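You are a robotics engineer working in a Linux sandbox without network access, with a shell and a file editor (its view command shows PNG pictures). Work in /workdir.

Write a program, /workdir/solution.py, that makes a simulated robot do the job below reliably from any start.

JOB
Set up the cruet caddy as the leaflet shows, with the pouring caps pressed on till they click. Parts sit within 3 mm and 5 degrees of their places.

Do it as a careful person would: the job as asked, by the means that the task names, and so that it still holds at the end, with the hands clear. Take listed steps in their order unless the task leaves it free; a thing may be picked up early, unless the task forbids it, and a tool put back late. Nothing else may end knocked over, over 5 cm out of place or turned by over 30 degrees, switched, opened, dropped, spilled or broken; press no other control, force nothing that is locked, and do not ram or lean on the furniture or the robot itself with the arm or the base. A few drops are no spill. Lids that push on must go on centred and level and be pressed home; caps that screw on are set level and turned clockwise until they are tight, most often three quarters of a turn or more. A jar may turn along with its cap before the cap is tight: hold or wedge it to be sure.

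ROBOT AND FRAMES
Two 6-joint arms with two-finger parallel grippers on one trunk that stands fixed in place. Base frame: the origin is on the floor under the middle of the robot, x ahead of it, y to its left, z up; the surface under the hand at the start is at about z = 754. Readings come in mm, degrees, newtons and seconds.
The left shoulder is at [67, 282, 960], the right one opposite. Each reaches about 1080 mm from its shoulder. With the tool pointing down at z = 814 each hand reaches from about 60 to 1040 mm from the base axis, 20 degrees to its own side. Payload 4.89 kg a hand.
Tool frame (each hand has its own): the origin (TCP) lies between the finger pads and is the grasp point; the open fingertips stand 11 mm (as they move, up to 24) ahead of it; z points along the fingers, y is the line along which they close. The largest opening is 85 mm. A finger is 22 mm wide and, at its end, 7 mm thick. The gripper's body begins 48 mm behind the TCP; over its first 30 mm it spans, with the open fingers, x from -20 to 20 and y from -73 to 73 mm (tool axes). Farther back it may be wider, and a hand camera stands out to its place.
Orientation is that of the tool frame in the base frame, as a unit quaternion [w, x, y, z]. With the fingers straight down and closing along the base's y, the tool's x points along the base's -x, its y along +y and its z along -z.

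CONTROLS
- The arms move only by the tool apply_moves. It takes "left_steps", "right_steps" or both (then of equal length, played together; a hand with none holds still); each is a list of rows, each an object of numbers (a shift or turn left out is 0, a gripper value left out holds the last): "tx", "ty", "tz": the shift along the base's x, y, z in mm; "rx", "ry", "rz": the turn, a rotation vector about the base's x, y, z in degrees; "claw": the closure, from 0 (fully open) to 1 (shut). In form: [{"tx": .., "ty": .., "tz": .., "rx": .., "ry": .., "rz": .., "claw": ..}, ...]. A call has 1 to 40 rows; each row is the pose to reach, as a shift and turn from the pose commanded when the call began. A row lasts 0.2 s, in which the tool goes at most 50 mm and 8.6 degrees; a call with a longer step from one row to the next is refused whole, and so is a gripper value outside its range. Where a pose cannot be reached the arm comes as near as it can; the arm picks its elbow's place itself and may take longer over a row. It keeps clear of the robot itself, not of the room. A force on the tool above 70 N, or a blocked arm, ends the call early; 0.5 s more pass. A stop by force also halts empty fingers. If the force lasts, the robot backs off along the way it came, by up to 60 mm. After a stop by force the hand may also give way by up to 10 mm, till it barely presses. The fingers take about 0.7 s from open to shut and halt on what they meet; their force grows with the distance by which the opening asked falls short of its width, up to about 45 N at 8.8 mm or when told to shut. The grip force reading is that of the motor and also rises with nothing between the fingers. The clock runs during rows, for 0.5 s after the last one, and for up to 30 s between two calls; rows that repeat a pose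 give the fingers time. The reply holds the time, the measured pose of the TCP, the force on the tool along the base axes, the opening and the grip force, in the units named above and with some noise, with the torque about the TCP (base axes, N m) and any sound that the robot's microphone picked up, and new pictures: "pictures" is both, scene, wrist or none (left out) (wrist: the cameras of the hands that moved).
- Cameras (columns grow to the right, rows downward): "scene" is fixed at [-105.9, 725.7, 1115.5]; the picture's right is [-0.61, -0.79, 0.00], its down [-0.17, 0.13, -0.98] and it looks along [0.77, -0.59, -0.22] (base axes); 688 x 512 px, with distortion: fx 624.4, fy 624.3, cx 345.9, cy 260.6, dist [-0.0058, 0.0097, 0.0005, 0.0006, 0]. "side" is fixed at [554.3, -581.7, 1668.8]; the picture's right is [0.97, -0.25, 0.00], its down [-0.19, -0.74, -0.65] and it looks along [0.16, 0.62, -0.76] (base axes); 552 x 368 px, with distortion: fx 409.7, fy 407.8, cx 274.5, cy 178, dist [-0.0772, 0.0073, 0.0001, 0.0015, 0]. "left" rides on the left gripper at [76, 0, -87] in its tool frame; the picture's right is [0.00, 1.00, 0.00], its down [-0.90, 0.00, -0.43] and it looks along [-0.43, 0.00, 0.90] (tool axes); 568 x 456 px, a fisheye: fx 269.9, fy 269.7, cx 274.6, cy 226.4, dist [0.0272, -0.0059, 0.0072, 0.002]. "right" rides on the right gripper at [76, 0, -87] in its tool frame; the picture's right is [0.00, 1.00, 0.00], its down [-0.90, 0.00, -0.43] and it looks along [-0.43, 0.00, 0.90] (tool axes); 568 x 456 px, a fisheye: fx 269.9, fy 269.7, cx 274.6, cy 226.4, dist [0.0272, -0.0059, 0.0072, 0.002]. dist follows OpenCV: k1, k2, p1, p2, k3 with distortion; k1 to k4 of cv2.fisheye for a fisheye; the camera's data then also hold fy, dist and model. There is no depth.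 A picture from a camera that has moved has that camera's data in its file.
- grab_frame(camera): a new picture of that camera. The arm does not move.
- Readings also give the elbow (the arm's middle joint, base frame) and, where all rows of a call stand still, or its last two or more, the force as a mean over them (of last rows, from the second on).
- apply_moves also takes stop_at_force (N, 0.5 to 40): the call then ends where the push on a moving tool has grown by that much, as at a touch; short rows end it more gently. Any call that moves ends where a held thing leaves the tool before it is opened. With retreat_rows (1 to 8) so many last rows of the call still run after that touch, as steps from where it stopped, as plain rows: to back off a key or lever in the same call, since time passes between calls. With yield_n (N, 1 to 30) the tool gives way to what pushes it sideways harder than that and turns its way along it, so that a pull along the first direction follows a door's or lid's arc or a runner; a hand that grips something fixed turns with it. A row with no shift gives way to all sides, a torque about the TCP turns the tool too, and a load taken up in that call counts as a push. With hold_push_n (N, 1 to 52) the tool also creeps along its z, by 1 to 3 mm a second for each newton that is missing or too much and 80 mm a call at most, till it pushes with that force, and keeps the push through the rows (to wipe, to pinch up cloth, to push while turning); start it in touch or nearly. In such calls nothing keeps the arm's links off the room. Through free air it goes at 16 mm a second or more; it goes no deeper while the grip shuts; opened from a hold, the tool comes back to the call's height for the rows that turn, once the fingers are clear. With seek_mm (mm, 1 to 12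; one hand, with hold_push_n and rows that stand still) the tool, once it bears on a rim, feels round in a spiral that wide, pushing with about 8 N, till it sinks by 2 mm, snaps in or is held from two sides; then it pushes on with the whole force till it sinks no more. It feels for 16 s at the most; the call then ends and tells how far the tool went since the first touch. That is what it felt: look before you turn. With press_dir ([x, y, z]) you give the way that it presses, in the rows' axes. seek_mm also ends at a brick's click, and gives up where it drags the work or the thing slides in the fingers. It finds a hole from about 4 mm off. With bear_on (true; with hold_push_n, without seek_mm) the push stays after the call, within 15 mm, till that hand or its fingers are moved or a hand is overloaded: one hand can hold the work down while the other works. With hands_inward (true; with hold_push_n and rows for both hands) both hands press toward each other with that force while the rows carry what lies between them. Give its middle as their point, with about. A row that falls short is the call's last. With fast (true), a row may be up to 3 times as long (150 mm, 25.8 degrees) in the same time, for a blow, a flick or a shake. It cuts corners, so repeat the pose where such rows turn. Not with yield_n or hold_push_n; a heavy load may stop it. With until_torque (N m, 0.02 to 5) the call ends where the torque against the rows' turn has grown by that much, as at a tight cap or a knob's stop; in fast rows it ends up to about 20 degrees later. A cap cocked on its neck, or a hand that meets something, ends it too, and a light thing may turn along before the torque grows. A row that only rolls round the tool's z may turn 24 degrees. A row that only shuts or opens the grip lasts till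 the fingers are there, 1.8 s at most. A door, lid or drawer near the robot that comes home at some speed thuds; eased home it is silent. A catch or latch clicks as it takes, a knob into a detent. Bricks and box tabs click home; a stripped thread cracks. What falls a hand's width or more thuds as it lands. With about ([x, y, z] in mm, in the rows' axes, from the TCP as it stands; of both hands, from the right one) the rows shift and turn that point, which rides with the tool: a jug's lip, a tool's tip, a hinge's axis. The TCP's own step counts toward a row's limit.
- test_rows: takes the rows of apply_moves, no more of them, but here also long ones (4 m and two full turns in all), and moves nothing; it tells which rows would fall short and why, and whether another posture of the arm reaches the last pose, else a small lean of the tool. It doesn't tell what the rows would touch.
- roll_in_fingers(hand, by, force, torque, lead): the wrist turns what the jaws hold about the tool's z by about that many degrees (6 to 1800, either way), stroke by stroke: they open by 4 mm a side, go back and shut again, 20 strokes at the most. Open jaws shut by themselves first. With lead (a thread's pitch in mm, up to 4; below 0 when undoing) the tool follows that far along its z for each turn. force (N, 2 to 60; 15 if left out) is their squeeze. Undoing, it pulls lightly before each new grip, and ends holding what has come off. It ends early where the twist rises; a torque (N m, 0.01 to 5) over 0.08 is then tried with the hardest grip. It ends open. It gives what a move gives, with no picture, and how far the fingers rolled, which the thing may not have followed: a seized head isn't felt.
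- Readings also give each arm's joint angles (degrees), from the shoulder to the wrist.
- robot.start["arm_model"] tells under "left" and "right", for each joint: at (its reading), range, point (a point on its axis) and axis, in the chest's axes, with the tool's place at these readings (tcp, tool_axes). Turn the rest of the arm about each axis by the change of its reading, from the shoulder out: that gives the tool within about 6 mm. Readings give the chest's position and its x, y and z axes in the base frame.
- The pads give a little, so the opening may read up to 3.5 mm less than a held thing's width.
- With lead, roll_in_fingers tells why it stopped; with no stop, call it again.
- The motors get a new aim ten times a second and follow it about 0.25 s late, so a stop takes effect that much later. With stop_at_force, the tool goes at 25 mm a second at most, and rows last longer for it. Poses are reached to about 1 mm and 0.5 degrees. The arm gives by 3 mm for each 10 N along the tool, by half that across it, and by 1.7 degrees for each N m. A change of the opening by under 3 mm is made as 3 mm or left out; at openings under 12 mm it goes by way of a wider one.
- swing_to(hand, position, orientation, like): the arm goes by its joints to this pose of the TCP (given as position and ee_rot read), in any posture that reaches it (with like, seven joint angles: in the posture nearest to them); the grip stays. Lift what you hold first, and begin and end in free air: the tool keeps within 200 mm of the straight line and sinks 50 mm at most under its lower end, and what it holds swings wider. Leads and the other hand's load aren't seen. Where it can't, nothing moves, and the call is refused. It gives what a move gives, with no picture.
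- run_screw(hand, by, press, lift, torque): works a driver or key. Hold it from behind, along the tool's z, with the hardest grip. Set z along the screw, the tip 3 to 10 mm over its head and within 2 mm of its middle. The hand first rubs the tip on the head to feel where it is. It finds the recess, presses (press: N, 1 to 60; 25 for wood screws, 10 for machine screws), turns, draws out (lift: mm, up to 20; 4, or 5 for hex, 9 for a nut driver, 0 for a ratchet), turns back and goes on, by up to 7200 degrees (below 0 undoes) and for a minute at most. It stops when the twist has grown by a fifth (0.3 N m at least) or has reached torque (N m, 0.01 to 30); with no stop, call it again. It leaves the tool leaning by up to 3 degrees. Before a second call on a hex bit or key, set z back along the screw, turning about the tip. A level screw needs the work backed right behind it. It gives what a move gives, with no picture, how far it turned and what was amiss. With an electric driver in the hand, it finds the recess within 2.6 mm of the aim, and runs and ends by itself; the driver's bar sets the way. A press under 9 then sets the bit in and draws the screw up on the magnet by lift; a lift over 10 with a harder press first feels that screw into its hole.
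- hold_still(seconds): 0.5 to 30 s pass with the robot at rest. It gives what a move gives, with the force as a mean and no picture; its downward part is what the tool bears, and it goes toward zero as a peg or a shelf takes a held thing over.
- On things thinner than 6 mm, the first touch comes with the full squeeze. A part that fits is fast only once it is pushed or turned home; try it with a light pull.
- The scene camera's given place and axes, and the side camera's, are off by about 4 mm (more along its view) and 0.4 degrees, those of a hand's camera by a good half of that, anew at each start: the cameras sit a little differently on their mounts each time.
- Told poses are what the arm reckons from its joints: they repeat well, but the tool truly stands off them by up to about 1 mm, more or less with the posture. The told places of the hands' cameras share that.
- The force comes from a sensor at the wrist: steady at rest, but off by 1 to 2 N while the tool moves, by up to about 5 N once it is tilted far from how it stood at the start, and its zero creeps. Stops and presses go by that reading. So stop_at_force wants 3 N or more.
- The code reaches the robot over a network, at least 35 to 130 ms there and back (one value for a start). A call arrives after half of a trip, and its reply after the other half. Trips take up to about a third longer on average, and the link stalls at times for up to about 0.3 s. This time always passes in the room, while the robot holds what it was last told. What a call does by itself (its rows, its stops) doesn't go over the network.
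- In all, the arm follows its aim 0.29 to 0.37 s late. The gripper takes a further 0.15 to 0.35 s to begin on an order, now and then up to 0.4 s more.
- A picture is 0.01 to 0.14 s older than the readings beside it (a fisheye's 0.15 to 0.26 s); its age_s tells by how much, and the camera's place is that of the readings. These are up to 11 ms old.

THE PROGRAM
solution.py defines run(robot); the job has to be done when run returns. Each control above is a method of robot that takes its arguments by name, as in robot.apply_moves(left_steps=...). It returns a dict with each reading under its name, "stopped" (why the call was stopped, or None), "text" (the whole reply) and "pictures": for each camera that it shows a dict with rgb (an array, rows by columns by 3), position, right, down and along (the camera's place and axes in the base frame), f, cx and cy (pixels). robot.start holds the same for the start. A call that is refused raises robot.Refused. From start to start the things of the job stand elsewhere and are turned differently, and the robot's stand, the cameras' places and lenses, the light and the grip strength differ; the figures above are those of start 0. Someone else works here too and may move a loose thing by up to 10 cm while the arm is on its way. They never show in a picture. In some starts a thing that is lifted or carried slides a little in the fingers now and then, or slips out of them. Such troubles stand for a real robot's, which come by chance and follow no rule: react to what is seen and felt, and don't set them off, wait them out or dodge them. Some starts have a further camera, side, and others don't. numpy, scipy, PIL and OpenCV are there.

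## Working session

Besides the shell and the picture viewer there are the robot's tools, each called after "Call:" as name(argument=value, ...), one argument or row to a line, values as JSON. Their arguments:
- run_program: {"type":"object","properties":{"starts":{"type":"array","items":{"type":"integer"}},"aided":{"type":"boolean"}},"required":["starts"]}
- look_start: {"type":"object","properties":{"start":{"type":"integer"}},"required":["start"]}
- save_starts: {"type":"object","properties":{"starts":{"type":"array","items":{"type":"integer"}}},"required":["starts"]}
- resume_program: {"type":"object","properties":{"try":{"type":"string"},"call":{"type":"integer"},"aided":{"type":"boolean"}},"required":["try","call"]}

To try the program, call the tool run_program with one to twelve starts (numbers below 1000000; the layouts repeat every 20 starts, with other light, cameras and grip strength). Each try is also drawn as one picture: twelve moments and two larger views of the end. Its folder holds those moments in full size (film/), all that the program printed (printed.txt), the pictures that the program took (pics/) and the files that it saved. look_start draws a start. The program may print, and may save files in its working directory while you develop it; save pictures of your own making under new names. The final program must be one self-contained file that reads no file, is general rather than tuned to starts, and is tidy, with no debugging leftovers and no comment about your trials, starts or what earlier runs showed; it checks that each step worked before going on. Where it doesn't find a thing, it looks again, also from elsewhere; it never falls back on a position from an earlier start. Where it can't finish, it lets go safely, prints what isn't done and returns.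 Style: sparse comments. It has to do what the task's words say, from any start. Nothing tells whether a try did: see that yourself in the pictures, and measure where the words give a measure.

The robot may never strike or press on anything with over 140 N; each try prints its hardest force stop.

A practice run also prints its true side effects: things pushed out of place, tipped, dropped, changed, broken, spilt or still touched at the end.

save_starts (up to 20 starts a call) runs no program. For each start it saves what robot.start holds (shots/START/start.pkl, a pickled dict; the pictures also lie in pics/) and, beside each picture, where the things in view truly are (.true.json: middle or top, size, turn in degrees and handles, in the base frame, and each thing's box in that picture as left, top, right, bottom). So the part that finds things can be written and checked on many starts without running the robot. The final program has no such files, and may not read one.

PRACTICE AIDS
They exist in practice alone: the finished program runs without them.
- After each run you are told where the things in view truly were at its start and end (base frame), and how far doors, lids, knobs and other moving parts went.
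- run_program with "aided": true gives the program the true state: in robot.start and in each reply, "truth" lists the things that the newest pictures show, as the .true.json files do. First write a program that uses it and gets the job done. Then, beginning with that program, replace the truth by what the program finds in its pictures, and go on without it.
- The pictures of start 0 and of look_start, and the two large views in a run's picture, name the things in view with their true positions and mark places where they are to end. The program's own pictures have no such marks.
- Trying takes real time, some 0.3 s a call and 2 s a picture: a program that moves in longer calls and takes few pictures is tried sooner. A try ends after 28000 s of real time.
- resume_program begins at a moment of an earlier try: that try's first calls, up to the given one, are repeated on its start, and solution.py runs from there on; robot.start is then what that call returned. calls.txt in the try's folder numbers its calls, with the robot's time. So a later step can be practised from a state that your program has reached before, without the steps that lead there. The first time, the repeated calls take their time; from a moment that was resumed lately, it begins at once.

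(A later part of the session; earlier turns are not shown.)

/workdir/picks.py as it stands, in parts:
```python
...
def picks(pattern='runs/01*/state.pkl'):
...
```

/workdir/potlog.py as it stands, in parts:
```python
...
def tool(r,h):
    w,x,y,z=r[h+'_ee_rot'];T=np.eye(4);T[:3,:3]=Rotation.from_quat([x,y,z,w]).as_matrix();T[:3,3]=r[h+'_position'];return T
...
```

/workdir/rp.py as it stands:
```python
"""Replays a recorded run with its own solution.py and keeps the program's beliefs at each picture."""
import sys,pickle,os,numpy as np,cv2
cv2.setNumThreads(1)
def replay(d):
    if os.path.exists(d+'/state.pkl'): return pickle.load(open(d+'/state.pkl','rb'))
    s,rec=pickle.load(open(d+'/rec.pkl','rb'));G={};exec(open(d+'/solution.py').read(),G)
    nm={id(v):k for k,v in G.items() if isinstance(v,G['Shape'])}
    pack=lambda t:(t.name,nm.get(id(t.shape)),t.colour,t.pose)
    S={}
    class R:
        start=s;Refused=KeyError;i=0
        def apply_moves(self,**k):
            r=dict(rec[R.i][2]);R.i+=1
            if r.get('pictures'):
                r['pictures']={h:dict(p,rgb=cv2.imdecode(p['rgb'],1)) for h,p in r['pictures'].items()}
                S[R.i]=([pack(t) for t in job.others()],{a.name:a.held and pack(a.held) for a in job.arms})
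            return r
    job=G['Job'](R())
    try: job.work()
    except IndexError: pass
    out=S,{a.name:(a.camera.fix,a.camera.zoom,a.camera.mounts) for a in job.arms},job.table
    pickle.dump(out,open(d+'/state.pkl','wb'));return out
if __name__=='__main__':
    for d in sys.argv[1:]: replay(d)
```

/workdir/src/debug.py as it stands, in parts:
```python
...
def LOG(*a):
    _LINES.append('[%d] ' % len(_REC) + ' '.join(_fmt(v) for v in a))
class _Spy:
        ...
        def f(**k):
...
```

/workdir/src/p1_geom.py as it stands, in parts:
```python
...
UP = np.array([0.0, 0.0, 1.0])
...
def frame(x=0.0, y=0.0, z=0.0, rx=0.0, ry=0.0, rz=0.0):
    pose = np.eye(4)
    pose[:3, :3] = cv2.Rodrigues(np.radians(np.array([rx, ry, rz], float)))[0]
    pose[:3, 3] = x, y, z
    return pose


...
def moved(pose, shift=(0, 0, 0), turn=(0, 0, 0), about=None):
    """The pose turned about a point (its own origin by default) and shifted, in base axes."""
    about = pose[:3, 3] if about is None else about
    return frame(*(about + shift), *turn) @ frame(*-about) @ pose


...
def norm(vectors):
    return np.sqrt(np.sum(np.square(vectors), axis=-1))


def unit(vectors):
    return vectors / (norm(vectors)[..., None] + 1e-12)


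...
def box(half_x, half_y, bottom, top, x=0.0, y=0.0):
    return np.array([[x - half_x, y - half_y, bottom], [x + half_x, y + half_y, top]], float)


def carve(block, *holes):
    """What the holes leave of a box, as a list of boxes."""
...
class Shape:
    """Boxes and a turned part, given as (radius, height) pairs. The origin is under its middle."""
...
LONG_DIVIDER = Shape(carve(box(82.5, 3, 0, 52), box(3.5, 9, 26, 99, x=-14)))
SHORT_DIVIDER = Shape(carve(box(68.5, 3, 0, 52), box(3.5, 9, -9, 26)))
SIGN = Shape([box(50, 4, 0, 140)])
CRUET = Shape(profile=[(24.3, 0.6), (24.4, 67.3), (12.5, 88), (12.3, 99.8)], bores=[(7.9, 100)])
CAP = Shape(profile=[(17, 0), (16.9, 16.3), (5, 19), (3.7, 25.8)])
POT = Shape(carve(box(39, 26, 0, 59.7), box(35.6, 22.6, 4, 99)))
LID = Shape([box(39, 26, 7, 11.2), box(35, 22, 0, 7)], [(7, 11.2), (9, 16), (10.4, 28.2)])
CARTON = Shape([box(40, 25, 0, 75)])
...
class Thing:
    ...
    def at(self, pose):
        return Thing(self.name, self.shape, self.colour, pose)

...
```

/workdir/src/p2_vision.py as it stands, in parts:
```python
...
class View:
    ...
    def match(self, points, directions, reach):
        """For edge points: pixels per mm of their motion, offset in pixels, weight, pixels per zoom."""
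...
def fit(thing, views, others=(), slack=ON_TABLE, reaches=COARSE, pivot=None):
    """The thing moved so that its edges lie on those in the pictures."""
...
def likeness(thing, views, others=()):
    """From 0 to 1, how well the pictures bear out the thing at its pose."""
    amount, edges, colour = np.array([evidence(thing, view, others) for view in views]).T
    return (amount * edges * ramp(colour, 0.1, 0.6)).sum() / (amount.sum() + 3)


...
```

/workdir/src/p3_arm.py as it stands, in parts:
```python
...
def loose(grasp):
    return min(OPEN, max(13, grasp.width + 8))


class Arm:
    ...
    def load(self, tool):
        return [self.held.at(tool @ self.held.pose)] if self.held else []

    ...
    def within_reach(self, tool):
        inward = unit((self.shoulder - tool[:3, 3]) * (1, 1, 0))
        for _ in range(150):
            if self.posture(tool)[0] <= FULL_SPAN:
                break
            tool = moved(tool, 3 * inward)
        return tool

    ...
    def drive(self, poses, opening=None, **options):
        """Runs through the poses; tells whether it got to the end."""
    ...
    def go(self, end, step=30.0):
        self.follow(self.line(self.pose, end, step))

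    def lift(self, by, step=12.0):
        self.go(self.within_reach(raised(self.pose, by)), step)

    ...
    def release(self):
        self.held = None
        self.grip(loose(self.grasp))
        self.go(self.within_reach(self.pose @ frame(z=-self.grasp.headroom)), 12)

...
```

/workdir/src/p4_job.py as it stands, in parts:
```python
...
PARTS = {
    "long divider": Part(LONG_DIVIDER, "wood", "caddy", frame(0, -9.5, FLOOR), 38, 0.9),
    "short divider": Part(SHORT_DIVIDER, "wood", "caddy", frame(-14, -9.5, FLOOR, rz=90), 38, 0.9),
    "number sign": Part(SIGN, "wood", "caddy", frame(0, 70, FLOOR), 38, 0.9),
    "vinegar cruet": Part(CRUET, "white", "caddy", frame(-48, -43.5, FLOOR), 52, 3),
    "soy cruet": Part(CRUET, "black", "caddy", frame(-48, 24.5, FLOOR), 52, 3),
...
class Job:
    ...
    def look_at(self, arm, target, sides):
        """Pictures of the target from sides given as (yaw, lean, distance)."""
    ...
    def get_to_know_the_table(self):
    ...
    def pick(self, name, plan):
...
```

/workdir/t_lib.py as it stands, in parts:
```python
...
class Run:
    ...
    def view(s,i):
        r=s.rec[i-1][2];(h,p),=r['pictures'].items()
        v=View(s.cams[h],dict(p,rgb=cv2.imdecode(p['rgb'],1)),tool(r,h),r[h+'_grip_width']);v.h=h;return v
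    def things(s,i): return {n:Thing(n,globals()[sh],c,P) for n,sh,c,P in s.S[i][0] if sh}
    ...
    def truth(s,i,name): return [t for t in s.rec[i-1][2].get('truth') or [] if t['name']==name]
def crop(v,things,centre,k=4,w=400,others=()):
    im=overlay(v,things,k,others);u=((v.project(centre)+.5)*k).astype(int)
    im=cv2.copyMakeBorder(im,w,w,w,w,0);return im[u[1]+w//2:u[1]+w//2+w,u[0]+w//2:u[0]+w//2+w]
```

```bash
cd /workdir && grep -n -A75 -m1 "== red cap" runs/011_start75/log.txt | grep -v "the force on the tool changed" | cut -c1-150 | head -70
```

```text
105:[192] == red cap 8.60 right 10
106-[194] track red cap <0.19 -0.15 -1.17 | 0.00 0.00 0.00> 0.84
107-[196] track red cap <-0.13 -0.07 -0.20 | -0.00 0.00 0.00> 0.91
108-[200] grip 34.40 36.70
109-[200] held 0.83
110-[202]   * {'stopped': 'stopped in row 6 (right hand): the held thing left the tool; the commanded '}
111-[202] TROUBLE the right arm fell short: stopped in row 6 (right hand): the held thing left the tool; the commanded pose is now the measured one
112-[208] spot red cap 0.67 <692.01 -244.63 752.76 | -0.00 0.00 0.00>
113-[208] in place 0.00
114-[208] == red cap 8.60 right 10
115-[210] track red cap <1.59 0.55 0.07 | -0.00 -0.00 -0.00> 0.63
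116-[212] track red cap <-0.45 0.14 0.01 | -0.00 -0.00 0.00> 0.59
117-[216] grip 37.10 38.90
118-[216] held 0.42
119-[218] TROUBLE the red cap is not where it was
120-[225] spot red cap 0.69 <693.60 -245.06 752.67 | -0.00 -0.00 0.00>
121-[225] in place 0.00
122-[225] == red cap 8.62 right 10
123-[227] track red cap <0.05 -0.37 -0.12 | -0.00 -0.00 -0.00> 0.61
124-[229] track red cap <-0.22 -0.10 0.29 | -0.00 -0.00 0.00> 0.56
125-[233] grip 37.10 38.60
126-[233] held 0.43
127-[235] TROUBLE the red cap is not where it was
128-[242] spot red cap 0.67 <693.52 -246.71 752.82 | -0.00 -0.00 0.00>
129-[242] in place 0.00
130-[242] == red cap 8.59 right 10
131-[244] track red cap <0.79 -0.23 -0.04 | -0.00 -0.00 -0.00> 0.63
132-[246] track red cap <-0.15 -0.19 -0.49 | -0.00 -0.00 0.00> 0.59
133-[250] grip 37.10 38.80
134-[250] held 0.41
135-[252] TROUBLE the red cap is not where it was
136-[259] spot red cap 0.68 <693.75 -248.75 752.82 | -0.00 -0.00 0.00>
137-[259] in place 0.00
138-[259] == red cap 8.59 right 10
139-[261] track red cap <-0.04 0.22 -0.13 | -0.00 -0.00 -0.00> 0.64
140-[263] track red cap <-0.32 0.03 0.17 | -0.00 -0.00 -0.00> 0.62
141-[267] grip 37.10 39.40
142-[267] held 0.47
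143-[269] TROUBLE the red cap is not where it was
144-[276] spot red cap 0.67 <692.28 -251.62 752.72 | -0.00 -0.00 0.00>
145-[276] in place 0.00
146-[276] == red cap 8.60 right 10
147-[278] track red cap <0.78 0.23 0.19 | -0.00 -0.00 0.00> 0.64
148-[280] track red cap <-0.20 -0.09 -0.25 | -0.00 -0.00 -0.00> 0.56
149-[284] grip 36.80 38.60
150-[284] held 0.43
151-[288] load <-0.00 -0.00 0.05 | -0.00 -0.00 -0.00> 0.69 0.69
152-[288] track caddy <-0.22 0.26 0.19 | -0.00 -0.00 -0.04> 0.75
153-[290] load <0.00 -0.00 0.05 | 0.00 -0.00 0.00> 0.64 0.64
154-[290] track caddy <0.18 -0.20 0.26 | -0.00 -0.00 0.06> 0.93
156-[292] lowered 9.97 <-0.48 0.69 9.97 | -0.06 0.30 -0.18>
158-[294] lowered 9.77 <-1.73 0.16 9.77 | -0.06 0.30 -0.18>
160-[296] lowered 9.87 <-0.18 -1.53 9.87 | -0.06 0.30 -0.18>
162-[298] lowered 9.77 <-0.57 1.64 9.77 | -0.06 0.30 -0.18>
164-[300] lowered 9.67 <1.11 -0.39 9.67 | -0.06 0.30 -0.18>
166-[302] lowered 9.87 <-1.74 -1.17 9.87 | -0.06 0.30 -0.18>
168-[304] lowered 9.77 <-1.87 0.91 9.77 | -0.06 0.30 -0.18>
170-[306] lowered 9.77 <0.72 -1.22 9.77 | -0.06 0.30 -0.18>
172-[308] lowered 9.87 <1.02 0.96 9.87 | -0.06 0.30 -0.18>
174-[310] lowered 9.87 <-2.65 -0.24 9.87 | -0.06 0.30 -0.18>
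176-[312] lowered 9.77 <0.13 -2.42 9.77 | -0.06 0.30 -0.18>
178-[314] lowered 9.77 <-0.78 2.51 9.77 | -0.06 0.30 -0.18>
180-[316] lowered 9.97 <2.10 0.30 9.97 | -0.06 0.30 -0.18>
```

```bash
cd /workdir && grep -n -A32 -m1 "== short" runs/011_start77/log.txt | grep -v "the force on the tool changed" | cut -c1-150; python3 an.py runs/011_start75 runs/011_start77 | cut -c1-130 | head -40
```

```text
31:[62] == short divider 22.38 left 38
32-[64] track short divider <-0.23 0.46 -0.69 | 0.00 0.00 0.09> 0.97
33-[66] track short divider <-0.06 -0.07 -0.37 | 0.00 -0.00 -0.03> 0.97
34-[70] grip 6.00 43.30
35-[70] held 0.92
36-[73]   * {'stopped': 'stopped in row 10 (left hand): the held thing left the tool; the commanded ', 'heard': 'thud'}
37-[73] TROUBLE the left arm fell short: stopped in row 10 (left hand): the held thing left the tool; the commanded pose is now the measured one
38-[79] spot short divider 0.66 <785.71 192.32 764.46 | 0.00 0.00 93.12>
39-[79] in place 0.42
40-[79] == short divider inf None 38
41-[79] relay inf None None None
42-[79] TROUBLE no hand can take the short divider where it is
43-[85] spot short divider 0.00 None
44-[85] in place 0.23
45-[103] spot short divider 0.59 <810.78 207.61 764.41 | 0.00 0.00 91.16>
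46-[103] in place 0.45
47-[103] == short divider inf None 38
48-[103] relay inf None None None
49-[103] TROUBLE no hand can take the short divider where it is
50-[109] spot short divider 0.66 <667.70 176.33 764.09 | -0.00 -0.00 96.42>
51-[109] in place 0.20
52-[109] == short divider 103.49 left 38
53-[111] track short divider <2.72 -2.19 0.20 | 0.00 0.00 0.02> 0.73
54-[113] track short divider <2.82 -0.05 1.11 | 0.00 0.00 -0.11> 0.70
56-[116] TROUBLE the short divider is not where it was
57-[123] spot short divider 0.00 None
58-[123] in place 0.29
59-[141] spot short divider 0.61 <809.72 211.25 764.41 | -0.00 0.00 90.54>
60-[141] in place 0.44
61-[141] == short divider inf None 38
62-[141] relay inf None None None
63-[141] TROUBLE no hand can take the short divider where it is
## runs/011_start75
  45 slide long divider [0.4 1.7 0.4] tilt 0 0
  97 slide number sign [-1.5 -0.9 -0.3] tilt 0 0
  202 STOP row 6 (right hand): the held thing left the tool; the commanded 
## runs/011_start77
  73 STOP row 10 (left hand): the held thing left the tool; the commanded 
  73 heard thud
  73 moved short divider [497. 422. 918.] [ 115. -136. -154.] yaw -79.0 -116.0 tilt 99
```

```bash
cd /workdir && cat > /tmp/s.py <<'E'
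from t_lib import *
R=Run('011_start75');rows=[]
print(R.truth(212,'pouring cap'))
for i in (201,202): print(i,R.rec[i-1][2]['right_position'],R.rec[i-1][2]['right_grip_width'])
ims=[crop(R.view(i),[],np.array([692,-245,760.]),3,360) for i in (204,210,212,216)]
rows.append(np.hstack(ims))
R=Run('011_start77');print(R.truth(79,'short divider'))
for i in (70,71,72,73): print(i,R.rec[i-1][2]['left_position'],R.rec[i-1][2]['left_grip_width'])
ims=[crop(R.view(i),[],np.array([612,286,760.]),1.3,360) for i in (75,77,79,111)]
rows.append(np.hstack(ims))
cv2.imwrite('v/a.png',np.vstack(rows))
E
PYTHONPATH=. python3 /tmp/s.py
```

```text
Traceback (most recent call last):
  File "/tmp/s.py", line 1, in <module>
    from t_lib import *
  File "/workdir/t_lib.py", line 2, in <module>
    exec(open('src/p1_geom.py').read()+open('src/p2_vision.py').read())
    ~~~~^^^^^^^^^^^^^^^^^^^^^^^^^^^^^^^^^^^^^^^^^^^^^^^^^^^^^^^^^^^^^^^
  File "<string>", line 12, in <module>
ModuleNotFoundError: No module named 'cv2'
```

View /workdir/v/a.png

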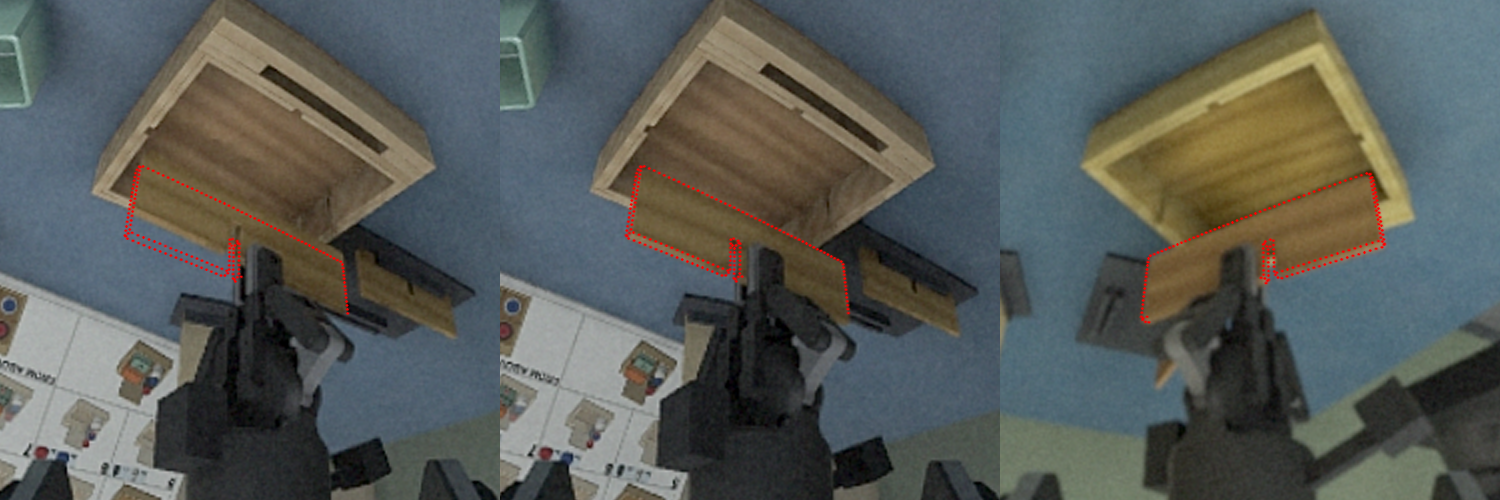

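```bash
cd /workdir && cp /tmp/s.py s.py && python3 s.py
```

```text
[{'name': 'pouring cap', 'centre': [693.0, -244.0, 765.0], 'size': [35.0, 35.0, 26.0], 'yaw': 110.0, 'tilt': 143, 'foot_top_z': [741.0, 789.0]}, {'name': 'pouring cap', 'centre': [708.0, 89.0, 863.0], 'size': [35.0, 35.0, 26.0], 'yaw': -3.0, 'tilt': 0, 'foot_top_z': [850.0, 876.0]}]
201 [721.4, -275.0, 806.4] 34.4
202 [721.7, -274.7, 910.2] 24.0
[{'name': 'short divider', 'centre': [612.0, 286.0, 763.0], 'size': [137.0, 6.0, 52.0], 'yaw': -116.0, 'tilt': 99, 'foot_top_z': [756.0, 770.0]}]
70 [492.7, 440.8, 805.5] 6.0
71 [492.2, 440.6, 835.2] 6.0
72 [492.4, 440.7, 933.4] 6.0
73 [651.8, 290.3, 933.5] 0.0
```

View /workdir/v/a.png

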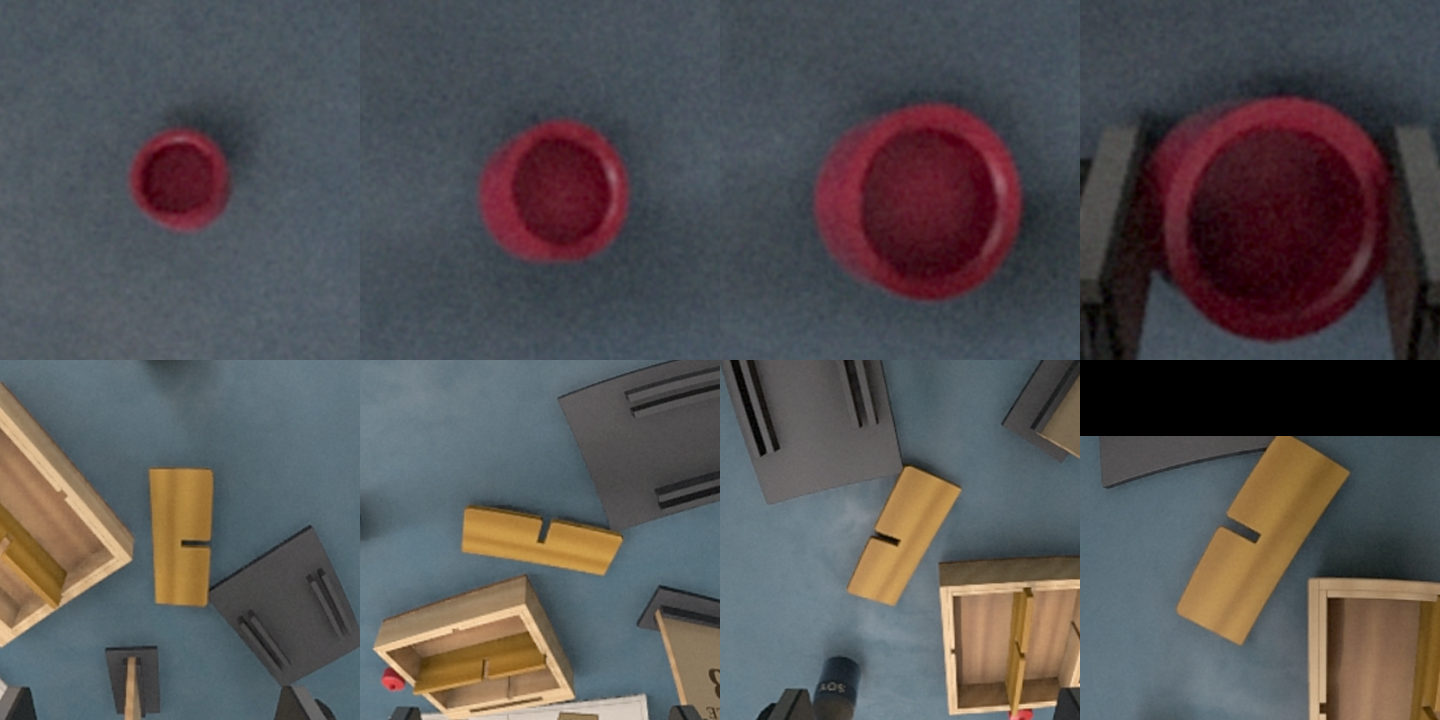

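```bash
cd /workdir && export OMP_NUM_THREADS=1 && python3 - <<'E'
s=open('src/p1_geom.py').read()
s=s.replace("CAP = Shape(profile=[(17, 0), (16.9, 16.3), (5, 19), (3.7, 25.8)])","CAP = Shape(profile=[(16.6, 0), (16.6, 16.7), (5.2, 19), (3, 25.3)], bores=[(12.6, 0)])")
s=s.replace("POT = Shape(carve(box(39, 26, 0, 59.7), box(35.6, 22.6, 4, 99)))","POT = Shape(carve(box(38.5, 25.6, 0.3, 59.9), box(35.4, 22.4, 3.6, 99)))")
s=s.replace("LID = Shape([box(39, 26, 7, 11.2), box(35, 22, 0, 7)], [(7, 11.2), (9, 16), (10.4, 28.2)])","LID = Shape([box(38.7, 25.7, 7.5, 11), box(34.5, 21.5, 0, 7.5)], [(7.2, 11), (9.2, 16), (10, 24), (9.4, 27.9)])")
open('src/p1_geom.py','w').write(s)
E
cat > s.py <<'E'
from picks import *
P=list(picks())
for sh,nm in((POT,'pot'),(LID,'lid'),(CAP,'cap'),(CARTON,'carton'),(CRUET,'cruet'),(LONG_DIVIDER,'long'),(SHORT_DIVIDER,'short'),(SIGN,'sign')):
  o=nm.ljust(7)
  for zs in (1,.1,.01):
    E=[]
    for R,n,V,th,oth,t in P:
        if th.shape is not sh or V[1].tool[2,2]>-.99: continue
        z=R.table+8*(sh in(LONG_DIVIDER,SHORT_DIVIDER,SIGN))
        pose=th.pose.copy();pose[2,3]=z;f=fit(th.at(pose),V,oth,(9,9,zs,.01,.01,9))
        E.append([(np.array(t['centre'])-f.centre)@V[1].tool[:3,0],f.pose[2,3]-z,likeness(f,V[-1:],oth)])
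    E=np.array(E);E=E[np.abs(E[:,0])<3];o+=' | zs %.2f x %.2f+-%.2f z %.2f+-%.2f L %.2f'%(zs,E[:,0].mean(),E[:,0].std(),E[:,1].mean(),E[:,1].std(),E[:,2].mean())
  print(o)
print([round(R.table-t['foot_top_z'][0],1) for R,n,V,th,oth,t in P if n=='chilli pot'])
E
python3 s.py | sed 's/np.float64//g'
```

```text
pot     | zs 1.00 x -0.07+-0.63 z 0.11+-0.52 L 0.78 | zs 0.10 x -0.02+-0.49 z 0.01+-0.05 L 0.78 | zs 0.01 x -0.01+-0.47 z 0.00+-0.00 L 0.78
lid     | zs 1.00 x 0.14+-0.48 z 0.06+-0.60 L 0.85 | zs 0.10 x 0.17+-0.45 z 0.01+-0.06 L 0.84 | zs 0.01 x 0.17+-0.46 z 0.00+-0.00 L 0.84
cap     | zs 1.00 x -0.33+-0.57 z -0.02+-0.64 L 0.80 | zs 0.10 x -0.32+-0.47 z -0.00+-0.02 L 0.80 | zs 0.01 x -0.32+-0.47 z -0.00+-0.00 L 0.80
carton  | zs 1.00 x 0.23+-0.50 z -0.70+-0.21 L 0.97 | zs 0.10 x -0.02+-0.50 z -0.15+-0.04 L 0.96 | zs 0.01 x -0.07+-0.50 z -0.00+-0.00 L 0.95
cruet   | zs 1.00 x -0.01+-0.58 z -0.56+-0.59 L 0.83 | zs 0.10 x -0.18+-0.55 z -0.01+-0.01 L 0.82 | zs 0.01 x -0.18+-0.56 z -0.00+-0.00 L 0.82
long    | zs 1.00 x -0.09+-0.50 z -1.06+-0.35 L 0.95 | zs 0.10 x -0.37+-0.73 z -0.01+-0.00 L 0.94 | zs 0.01 x -0.37+-0.74 z -0.00+-0.00 L 0.94
short   | zs 1.00 x 0.26+-0.44 z -0.57+-0.19 L 0.97 | zs 0.10 x 0.16+-0.43 z -0.01+-0.00 L 0.97 | zs 0.01 x 0.16+-0.43 z -0.00+-0.00 L 0.97
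sign    | zs 1.00 x 0.08+-0.49 z -0.21+-0.24 L 0.94 | zs 0.10 x 0.02+-0.50 z -0.00+-0.01 L 0.93 | zs 0.01 x 0.02+-0.50 z -0.00+-0.00 L 0.93
[(0.4), (-0.4), (-0.5), (-0.5), (-0.4), (-0.1), (0.0), (0.3), (0.2), (-0.6), (0.3)]
```

```bash
cd /workdir && cat > build.sh <<'E'
cat src/p1_geom.py src/p2_vision.py src/p3_arm.py src/p4_job.py "$@" src/debug.py > solution.py; python3 -c "
import solution"
E
cat > src/dev_collect.py <<'E'


def _collect(self):
    self.get_to_know_the_table()
    rng = np.random.default_rng(int(self.table * 1000))
    for name in PARTS:
        try:
            if name in self.lost:
                continue
            thing, goal = self.things[name], self.things['caddy'].pose @ frame(z=60)
            plan = self.plan(thing, thing.pose, 0)
            LOG('==', name, plan.cost)
            if plan.cost == np.inf:
                continue
            arm = plan.arm
            self.pick(name, plan)
            way = rng.uniform(40, 330)
            arm.lift(min(way, 135), 30)
            to = unit((goal[:3, 3] - arm.pose[:3, 3]) * (1, 1, 0)) if way > 135 else UP
            if way > 200:
                arm.go(arm.within_reach(moved(arm.pose, to * (way - 200))))
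            arm.drive([arm.within_reach(moved(arm.pose, to * k * (28 if way > 135 else 2))) for k in (.4, 1.2, 2.2, 3.2, 4, 4.4)], loose(arm.grasp))
            x, y, _ = arm.load(arm.pose)[0].centre
            arm.held = None
            self.lost.add(name)
            self.look_at(self.arms[int(y > 0)], np.array([x, y, self.table]), [(-75, 15, 330), (0, 25, 340), (75, 15, 330)])
            LOG('DROP', name, x, y)
        except Trouble as t:
            LOG('TROUBLE', t)
            for arm in self.arms:
                if arm.held:
                    arm.release()
Job.work = _collect
E
sh build.sh src/dev_collect.py
```

```text
(no output)
```

Call:
run_program(
  starts=[81,84,88,89,93,99],
  aided=true,
)

```text
start 81: the program ran to its end; ended at 382 s after 188 calls; force stops 0; side effects: cd wipes was dropped, not set down; cd pot was dropped, not set down; cd vinegar was dropped, not set down; cd pot lid was dropped, not set down; picture: runs/012_start81/film.png
truly, at the start (base frame, mm): cruet caddy middle [618.0, 56.0, 767.0], turned -115.0 degrees; long divider middle [737.0, 297.0, 778.0], turned -115.0 degrees; short divider middle [661.0, 332.0, 778.0], turned -115.0 degrees; number sign middle [894.0, 279.0, 822.0], turned -106.0 degrees; soy cruet middle [756.0, -121.0, 794.0], turned -124.0 degrees; vinegar cruet middle [590.0, -149.0, 794.0], turned -18.0 degrees; chilli pot middle [831.0, -2.0, 774.0], turned -41.0 degrees; chilli pot lid middle [748.0, -392.0, 759.0], turned -163.0 degrees; wipes carton middle [909.0, -315.0, 782.0], turned 32.0 degrees; pouring cap middle [600.0, -248.0, 757.0], turned -121.0 degrees; pouring cap middle [737.0, -236.0, 757.0], turned -59.0 degrees; divider rest middle [699.0, 314.0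, 755.0], turned -115.0 degrees; sign rest middle [894.0, 279.0, 755.0], turned -106.0 degrees
truly, at the end (base frame, mm): cruet caddy middle [618.0, 57.0, 767.0], turned -115.0 degrees; long divider middle [734.0, 289.0, 778.0], turned -115.0 degrees; short divider middle [662.0, 332.0, 778.0], turned -115.0 degrees; number sign middle [863.0, 153.0, 794.0], turned -102.0 degrees; soy cruet middle [756.0, -121.0, 795.0], turned -124.0 degrees; vinegar cruet middle [635.0, -113.0, 769.0], turned -66.0 degrees; chilli pot middle [799.0, 44.0, 774.0], turned -27.0 degrees; chilli pot lid middle [728.0, -314.0, 759.0], turned -165.0 degrees; wipes carton middle [910.0, -315.0, 782.0], turned 31.0 degrees; pouring cap middle [615.0, -264.0, 757.0], turned -121.0 degrees; pouring cap middle [708.0, -96.0, 757.0], turned -54.0 degrees
Not done: long divider, short divider, number sign, vinegar cruet, soy cruet, blue cap, red cap, chilli pot, wipes carton, pot lid

start 84: the program ran to its end; ended at 421 s after 207 calls; force stops 0; side effects: cd wipes was dropped, not set down; cd pot lid was dropped, not set down; cd soy was dropped, not set down; cd vinegar was dropped, not set down; cd sign was dropped, not set down; cd pot was dropped, not set down; picture: runs/012_start84/film.png
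truly, at the start (base frame, mm): cruet caddy middle [492.0, 70.0, 773.0], turned -117.0 degrees; long divider middle [711.0, 446.0, 784.0], turned -97.0 degrees; short divider middle [627.0, 456.0, 784.0], turned -97.0 degrees; number sign middle [834.0, 295.0, 828.0], turned -127.0 degrees; soy cruet middle [790.0, 175.0, 800.0], turned 91.0 degrees; vinegar cruet middle [792.0, -92.0, 800.0], turned 95.0 degrees; chilli pot middle [860.0, -17.0, 780.0], turned -179.0 degrees; chilli pot lid middle [818.0, -294.0, 764.0], turned 79.0 degrees; wipes carton middle [682.0, -239.0, 787.0], turned 148.0 degrees; pouring cap middle [655.0, 249.0, 763.0], turned 114.0 degrees; pouring cap middle [517.0, -243.0, 763.0], turned 95.0 degrees; divider rest middle [669.0, 451.0, 761.0], turned -97.0 degrees; sign rest middle [834.0, 295.0, 761.0], turned -127.0 degrees
truly, at the end (base frame, mm): cruet caddy middle [492.0, 70.0, 773.0], turned -117.0 degrees; long divider middle [711.0, 446.0, 784.0], turned -97.0 degrees; short divider middle [626.0, 444.0, 784.0], turned -97.0 degrees; number sign middle [820.0, 287.0, 828.0], turned -127.0 degrees; soy cruet middle [703.0, 143.0, 800.0], turned 103.0 degrees; vinegar cruet middle [641.0, -54.0, 773.0], turned 93.0 degrees; chilli pot middle [834.0, -14.0, 780.0], turned 173.0 degrees; chilli pot lid middle [793.0, -281.0, 764.0], turned 89.0 degrees; wipes carton middle [635.0, -285.0, 775.0], turned 152.0 degrees; pouring cap middle [658.0, 254.0, 763.0], turned 122.0 degrees; pouring cap middle [518.0, -231.0, 767.0], turned 59.0 degrees; divider rest middle [669.0, 451.0, 761.0], turned -97.0 degrees
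Not done: long divider, short divider, number sign, vinegar cruet, soy cruet, blue cap, red cap, chilli pot, wipes carton, pot lid

start 88: the program ran to its end; ended at 349 s after 175 calls; force stops 0; side effects: cd pot lid was dropped, not set down; cd soy was dropped, not set down; cd sign was dropped, not set down; cd vinegar was dropped, not set down; picture: runs/012_start88/film.png
truly, at the start (base frame, mm): cruet caddy middle [568.0, 67.0, 780.0], turned 96.0 degrees; long divider middle [670.0, 303.0, 791.0], turned -81.0 degrees; short divider middle [587.0, 289.0, 791.0], turned -81.0 degrees; number sign middle [784.0, 223.0, 835.0], turned -67.0 degrees; soy cruet middle [806.0, -84.0, 807.0], turned 143.0 degrees; vinegar cruet middle [616.0, -305.0, 807.0], turned -80.0 degrees; chilli pot middle [606.0, -131.0, 787.0], turned 126.0 degrees; chilli pot lid middle [524.0, -384.0, 771.0], turned -137.0 degrees; wipes carton middle [728.0, -278.0, 794.0], turned -78.0 degrees; pouring cap middle [777.0, -370.0, 770.0], turned -103.0 degrees; pouring cap middle [696.0, -183.0, 770.0], turned 161.0 degrees; divider rest middle [629.0, 296.0, 768.0], turned -81.0 degrees; sign rest middle [784.0, 223.0, 768.0], turned -67.0 degrees
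truly, at the end (base frame, mm): cruet caddy middle [568.0, 67.0, 780.0], turned 96.0 degrees; long divider middle [710.0, 304.0, 768.0], turned -80.0 degrees; short divider middle [637.0, 236.0, 768.0], turned -83.0 degrees; number sign middle [690.0, 135.0, 789.0], turned -79.0 degrees; soy cruet middle [694.0, -150.0, 780.0], turned -85.0 degrees; vinegar cruet middle [616.0, -305.0, 807.0], turned -76.0 degrees; chilli pot middle [594.0, -136.0, 787.0], turned 111.0 degrees; chilli pot lid middle [536.0, -260.0, 771.0], turned -133.0 degrees; wipes carton middle [726.0, -269.0, 794.0], turned -79.0 degrees; pouring cap middle [757.0, -367.0, 770.0], turned -102.0 degrees; pouring cap middle [697.0, -198.0, 770.0], turned 161.0 degrees; divider rest middle [629.0, 296.0, 768.0], turned -81.0 degrees
Not done: long divider, short divider, number sign, vinegar cruet, soy cruet, blue cap, red cap, chilli pot, wipes carton, pot lid

start 89: the program ran to its end; ended at 374 s after 177 calls; force stops 0; side effects: cd sign was dropped, not set down; cd wipes was dropped, not set down; cd vinegar was dropped, not set down; picture: runs/012_start89/film.png
truly, at the start (base frame, mm): cruet caddy middle [729.0, 64.0, 766.0], turned -33.0 degrees; long divider middle [669.0, 313.0, 777.0], turned -87.0 degrees; short divider middle [586.0, 308.0, 777.0], turned -87.0 degrees; number sign middle [806.0, 326.0, 821.0], turned -73.0 degrees; soy cruet middle [607.0, -287.0, 793.0], turned 89.0 degrees; vinegar cruet middle [619.0, -465.0, 793.0], turned -40.0 degrees; chilli pot middle [544.0, -140.0, 773.0], turned -95.0 degrees; chilli pot lid middle [816.0, -152.0, 757.0], turned 128.0 degrees; wipes carton middle [818.0, -329.0, 780.0], turned 58.0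 degrees; pouring cap middle [682.0, -163.0, 756.0], turned 151.0 degrees; pouring cap middle [489.0, 51.0, 756.0], turned 43.0 degrees; divider rest middle [627.0, 311.0, 754.0], turned -87.0 degrees; sign rest middle [806.0, 326.0, 754.0], turned -73.0 degrees
truly, at the end (base frame, mm): cruet caddy middle [729.0, 64.0, 766.0], turned -33.0 degrees; long divider middle [638.0, 293.0, 761.0], turned -86.0 degrees; short divider middle [622.0, 287.0, 762.0], turned -88.0 degrees; number sign middle [886.0, 344.0, 751.0], turned -73.0 degrees; soy cruet middle [613.0, -257.0, 793.0], turned -147.0 degrees; vinegar cruet middle [711.0, -315.0, 766.0], turned 160.0 degrees; chilli pot middle [537.0, -161.0, 773.0], turned -95.0 degrees; chilli pot lid middle [825.0, -136.0, 757.0], turned 144.0 degrees; wipes carton middle [711.0, -238.0, 783.0], turned 78.0 degrees; pouring cap middle [656.0, -223.0, 755.0], turned -42.0 degrees; pouring cap middle [577.0, 45.0, 755.0], turned 4.0 degrees; divider rest middle [628.0, 311.0, 754.0], turned -87.0 degrees
Not done: long divider, short divider, number sign, vinegar cruet, soy cruet, blue cap, red cap, chilli pot, wipes carton, pot lid

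start 93: the program ran to its end; ended at 389 s after 201 calls; force stops 0; side effects: cd pot lid was dropped, not set down; cd vinegar was dropped, not set down; cd soy was dropped, not set down; cd wipes was dropped, not set down; cd sign was dropped, not set down; picture: runs/012_start93/film.png
truly, at the start (base frame, mm): cruet caddy middle [648.0, 106.0, 780.0], turned 110.0 degrees; long divider middle [592.0, 397.0, 791.0], turned -67.0 degrees; short divider middle [515.0, 364.0, 791.0], turned -67.0 degrees; number sign middle [864.0, 371.0, 835.0], turned -73.0 degrees; soy cruet middle [616.0, -98.0, 807.0], turned 117.0 degrees; vinegar cruet middle [437.0, 31.0, 807.0], turned -112.0 degrees; chilli pot middle [718.0, -355.0, 787.0], turned -35.0 degrees; chilli pot lid middle [819.0, -143.0, 772.0], turned -96.0 degrees; wipes carton middle [854.0, -322.0, 795.0], turned 116.0 degrees; pouring cap middle [396.0, -200.0, 770.0], turned -170.0 degrees; pouring cap middle [613.0, -204.0, 770.0], turned 169.0 degrees; divider rest middle [553.0, 381.0, 768.0], turned -67.0 degrees
truly, at the end (base frame, mm): cruet caddy middle [647.0, 106.0, 780.0], turned 110.0 degrees; long divider middle [596.0, 374.0, 805.0], turned -67.0 degrees; short divider middle [520.0, 352.0, 791.0], turned -67.0 degrees; number sign middle [737.0, 283.0, 785.0], turned -69.0 degrees; soy cruet middle [539.0, -171.0, 781.0], turned 137.0 degrees; vinegar cruet middle [411.0, -51.0, 780.0], turned 132.0 degrees; chilli pot middle [685.0, -107.0, 783.0], turned 62.0 degrees; chilli pot lid middle [806.0, -120.0, 772.0], turned -83.0 degrees; wipes carton middle [822.0, -262.0, 795.0], turned 111.0 degrees; pouring cap middle [393.0, -194.0, 770.0], turned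 -155.0 degrees; pouring cap middle [662.0, -240.0, 770.0], turned -22.0 degrees; divider rest middle [553.0, 381.0, 768.0], turned -67.0 degrees
Not done: long divider, short divider, number sign, vinegar cruet, soy cruet, blue cap, red cap, chilli pot, wipes carton, pot lid

start 99: the program ran to its end; ended at 407 s after 193 calls; force stops 0; side effects: cd vinegar cap on the floor; cd soy was dropped, not set down; cd vinegar was dropped, not set down; cd sign was dropped, not set down; picture: runs/012_start99/film.png
truly, at the start (base frame, mm): cruet caddy middle [570.0, 41.0, 765.0], turned 171.0 degrees; long divider middle [616.0, 287.0, 776.0], turned -67.0 degrees; short divider middle [539.0, 254.0, 776.0], turned -67.0 degrees; number sign middle [749.0, 303.0, 820.0], turned -92.0 degrees; soy cruet middle [775.0, 149.0, 792.0], turned -98.0 degrees; vinegar cruet middle [646.0, -219.0, 792.0], turned 75.0 degrees; chilli pot middle [480.0, -296.0, 772.0], turned -107.0 degrees; chilli pot lid middle [707.0, -115.0, 757.0], turned 158.0 degrees; wipes carton middle [828.0, -237.0, 780.0], turned -165.0 degrees; pouring cap middle [714.0, 38.0, 755.0], turned 105.0 degrees; pouring cap middle [564.0, -181.0, 755.0], turned 19.0 degrees; divider rest middle [577.0, 270.0, 753.0], turned -67.0 degrees; sign rest middle [749.0, 303.0, 753.0], turned -92.0 degrees
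truly, at the end (base frame, mm): cruet caddy middle [570.0, 41.0, 765.0], turned 171.0 degrees; long divider middle [584.0, 270.0, 760.0], turned -63.0 degrees; short divider middle [480.0, 371.0, 745.0], turned 46.0 degrees; number sign middle [754.0, 223.0, 761.0], turned -71.0 degrees; soy cruet middle [775.0, 151.0, 792.0], turned -94.0 degrees; vinegar cruet middle [533.0, -182.0, 766.0], turned 90.0 degrees; chilli pot middle [482.0, -318.0, 772.0], turned -104.0 degrees; chilli pot lid middle [707.0, -115.0, 757.0], turned 160.0 degrees; wipes carton middle [784.0, -268.0, 767.0], turned 157.0 degrees; pouring cap middle [608.0, 42.0, 763.0], turned 118.0 degrees; pouring cap middle [257.0, -596.0, 10.0], turned 96.0 degrees; divider rest middle [578.0, 271.0, 753.0], turned -67.0 degrees
Not done: long divider, short divider, number sign, vinegar cruet, soy cruet, blue cap, red cap, chilli pot, wipes carton, pot lid
```

```bash
cd /workdir && export OMP_NUM_THREADS=1 && (python3 rp.py runs/012_start{81,84,88} & python3 rp.py runs/012_start{89,93,99}; wait) 2>&1 | tail -5
cat > drops.py <<'E'
from t_lib import *
import glob,re
TN={'pot lid':'chilli pot lid','blue cap':'pouring cap','red cap':'pouring cap','caddy':'cruet caddy'}
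def drops(d):
    R=Run(d);keys=sorted(R.S);first={}
    for i in keys: first={**first,**R.things(i)}
    for l in open(d+'/log.txt'):
        m=re.match(r'\[(\d+)\] DROP ([a-z ]+) (\S+) (\S+)',l)
        if m:
            idx=[i for i in keys if i<=int(m[1])][-3:];n=m[2];xy=np.array([float(m[3]),float(m[4])])
            tr=R.truth(idx[-1],TN.get(n,n)) or R.truth(idx[-2],TN.get(n,n))
            t=min(tr,key=lambda t:norm(t['centre'][:2]-xy)) if tr else None
            yield R,first[n],[R.view(i) for i in idx],list(R.things(idx[-1]).values()),xy,t
if __name__=='__main__':
    ims=[]
    for d in sorted(glob.glob('runs/012_*')):
        o=[]
        for R,th,V,oth,xy,t in drops(d):
            o.append('%s %s'%(th.name[:5],t and t['tilt']))
            if t and t['tilt']>3:
                im=crop(V[1],[],np.array(t['centre']),3 if 'cap' in th.name else 1.4 if th.colour=='wood' else 2,230);cv2.putText(im,'%s %s %d'%(d[-2:],th.name[:5],t['tilt']),(2,14),0,.5,(0,255,255));ims.append(im)
        print(d,', '.join(o))
    while len(ims)%7: ims.append(ims[0]*0)
    cv2.imwrite('v/a.png',np.vstack([np.hstack(ims[k:k+7]) for k in range(0,len(ims),7)]))
E
python3 drops.py
```

```text
runs/012_start81 long  0, short 0, numbe 90, vineg 89, blue  143, red c 0, chill 0, wipes 0, pot l 0
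runs/012_start84 long  0, short 0, numbe 5, vineg 92, soy c 0, blue  93, red c 0, chill 0, wipes 90, pot l 0
runs/012_start88 long  90, short 90, numbe 67, vineg 0, soy c 92, red c 0, wipes 0, pot l 0
runs/012_start89 long  107, short 73, numbe 94, vineg 91, blue  143, red c 143, chill 0, wipes 90
runs/012_start93 long  0, short 0, numbe 70, vineg 92, soy c 91, blue  143, red c 0, chill 90, wipes 0, pot l 0
runs/012_start99 long  72, short 90, numbe 90, vineg 91, soy c 0, red c 0, chill 0, wipes 90, pot l 0
```

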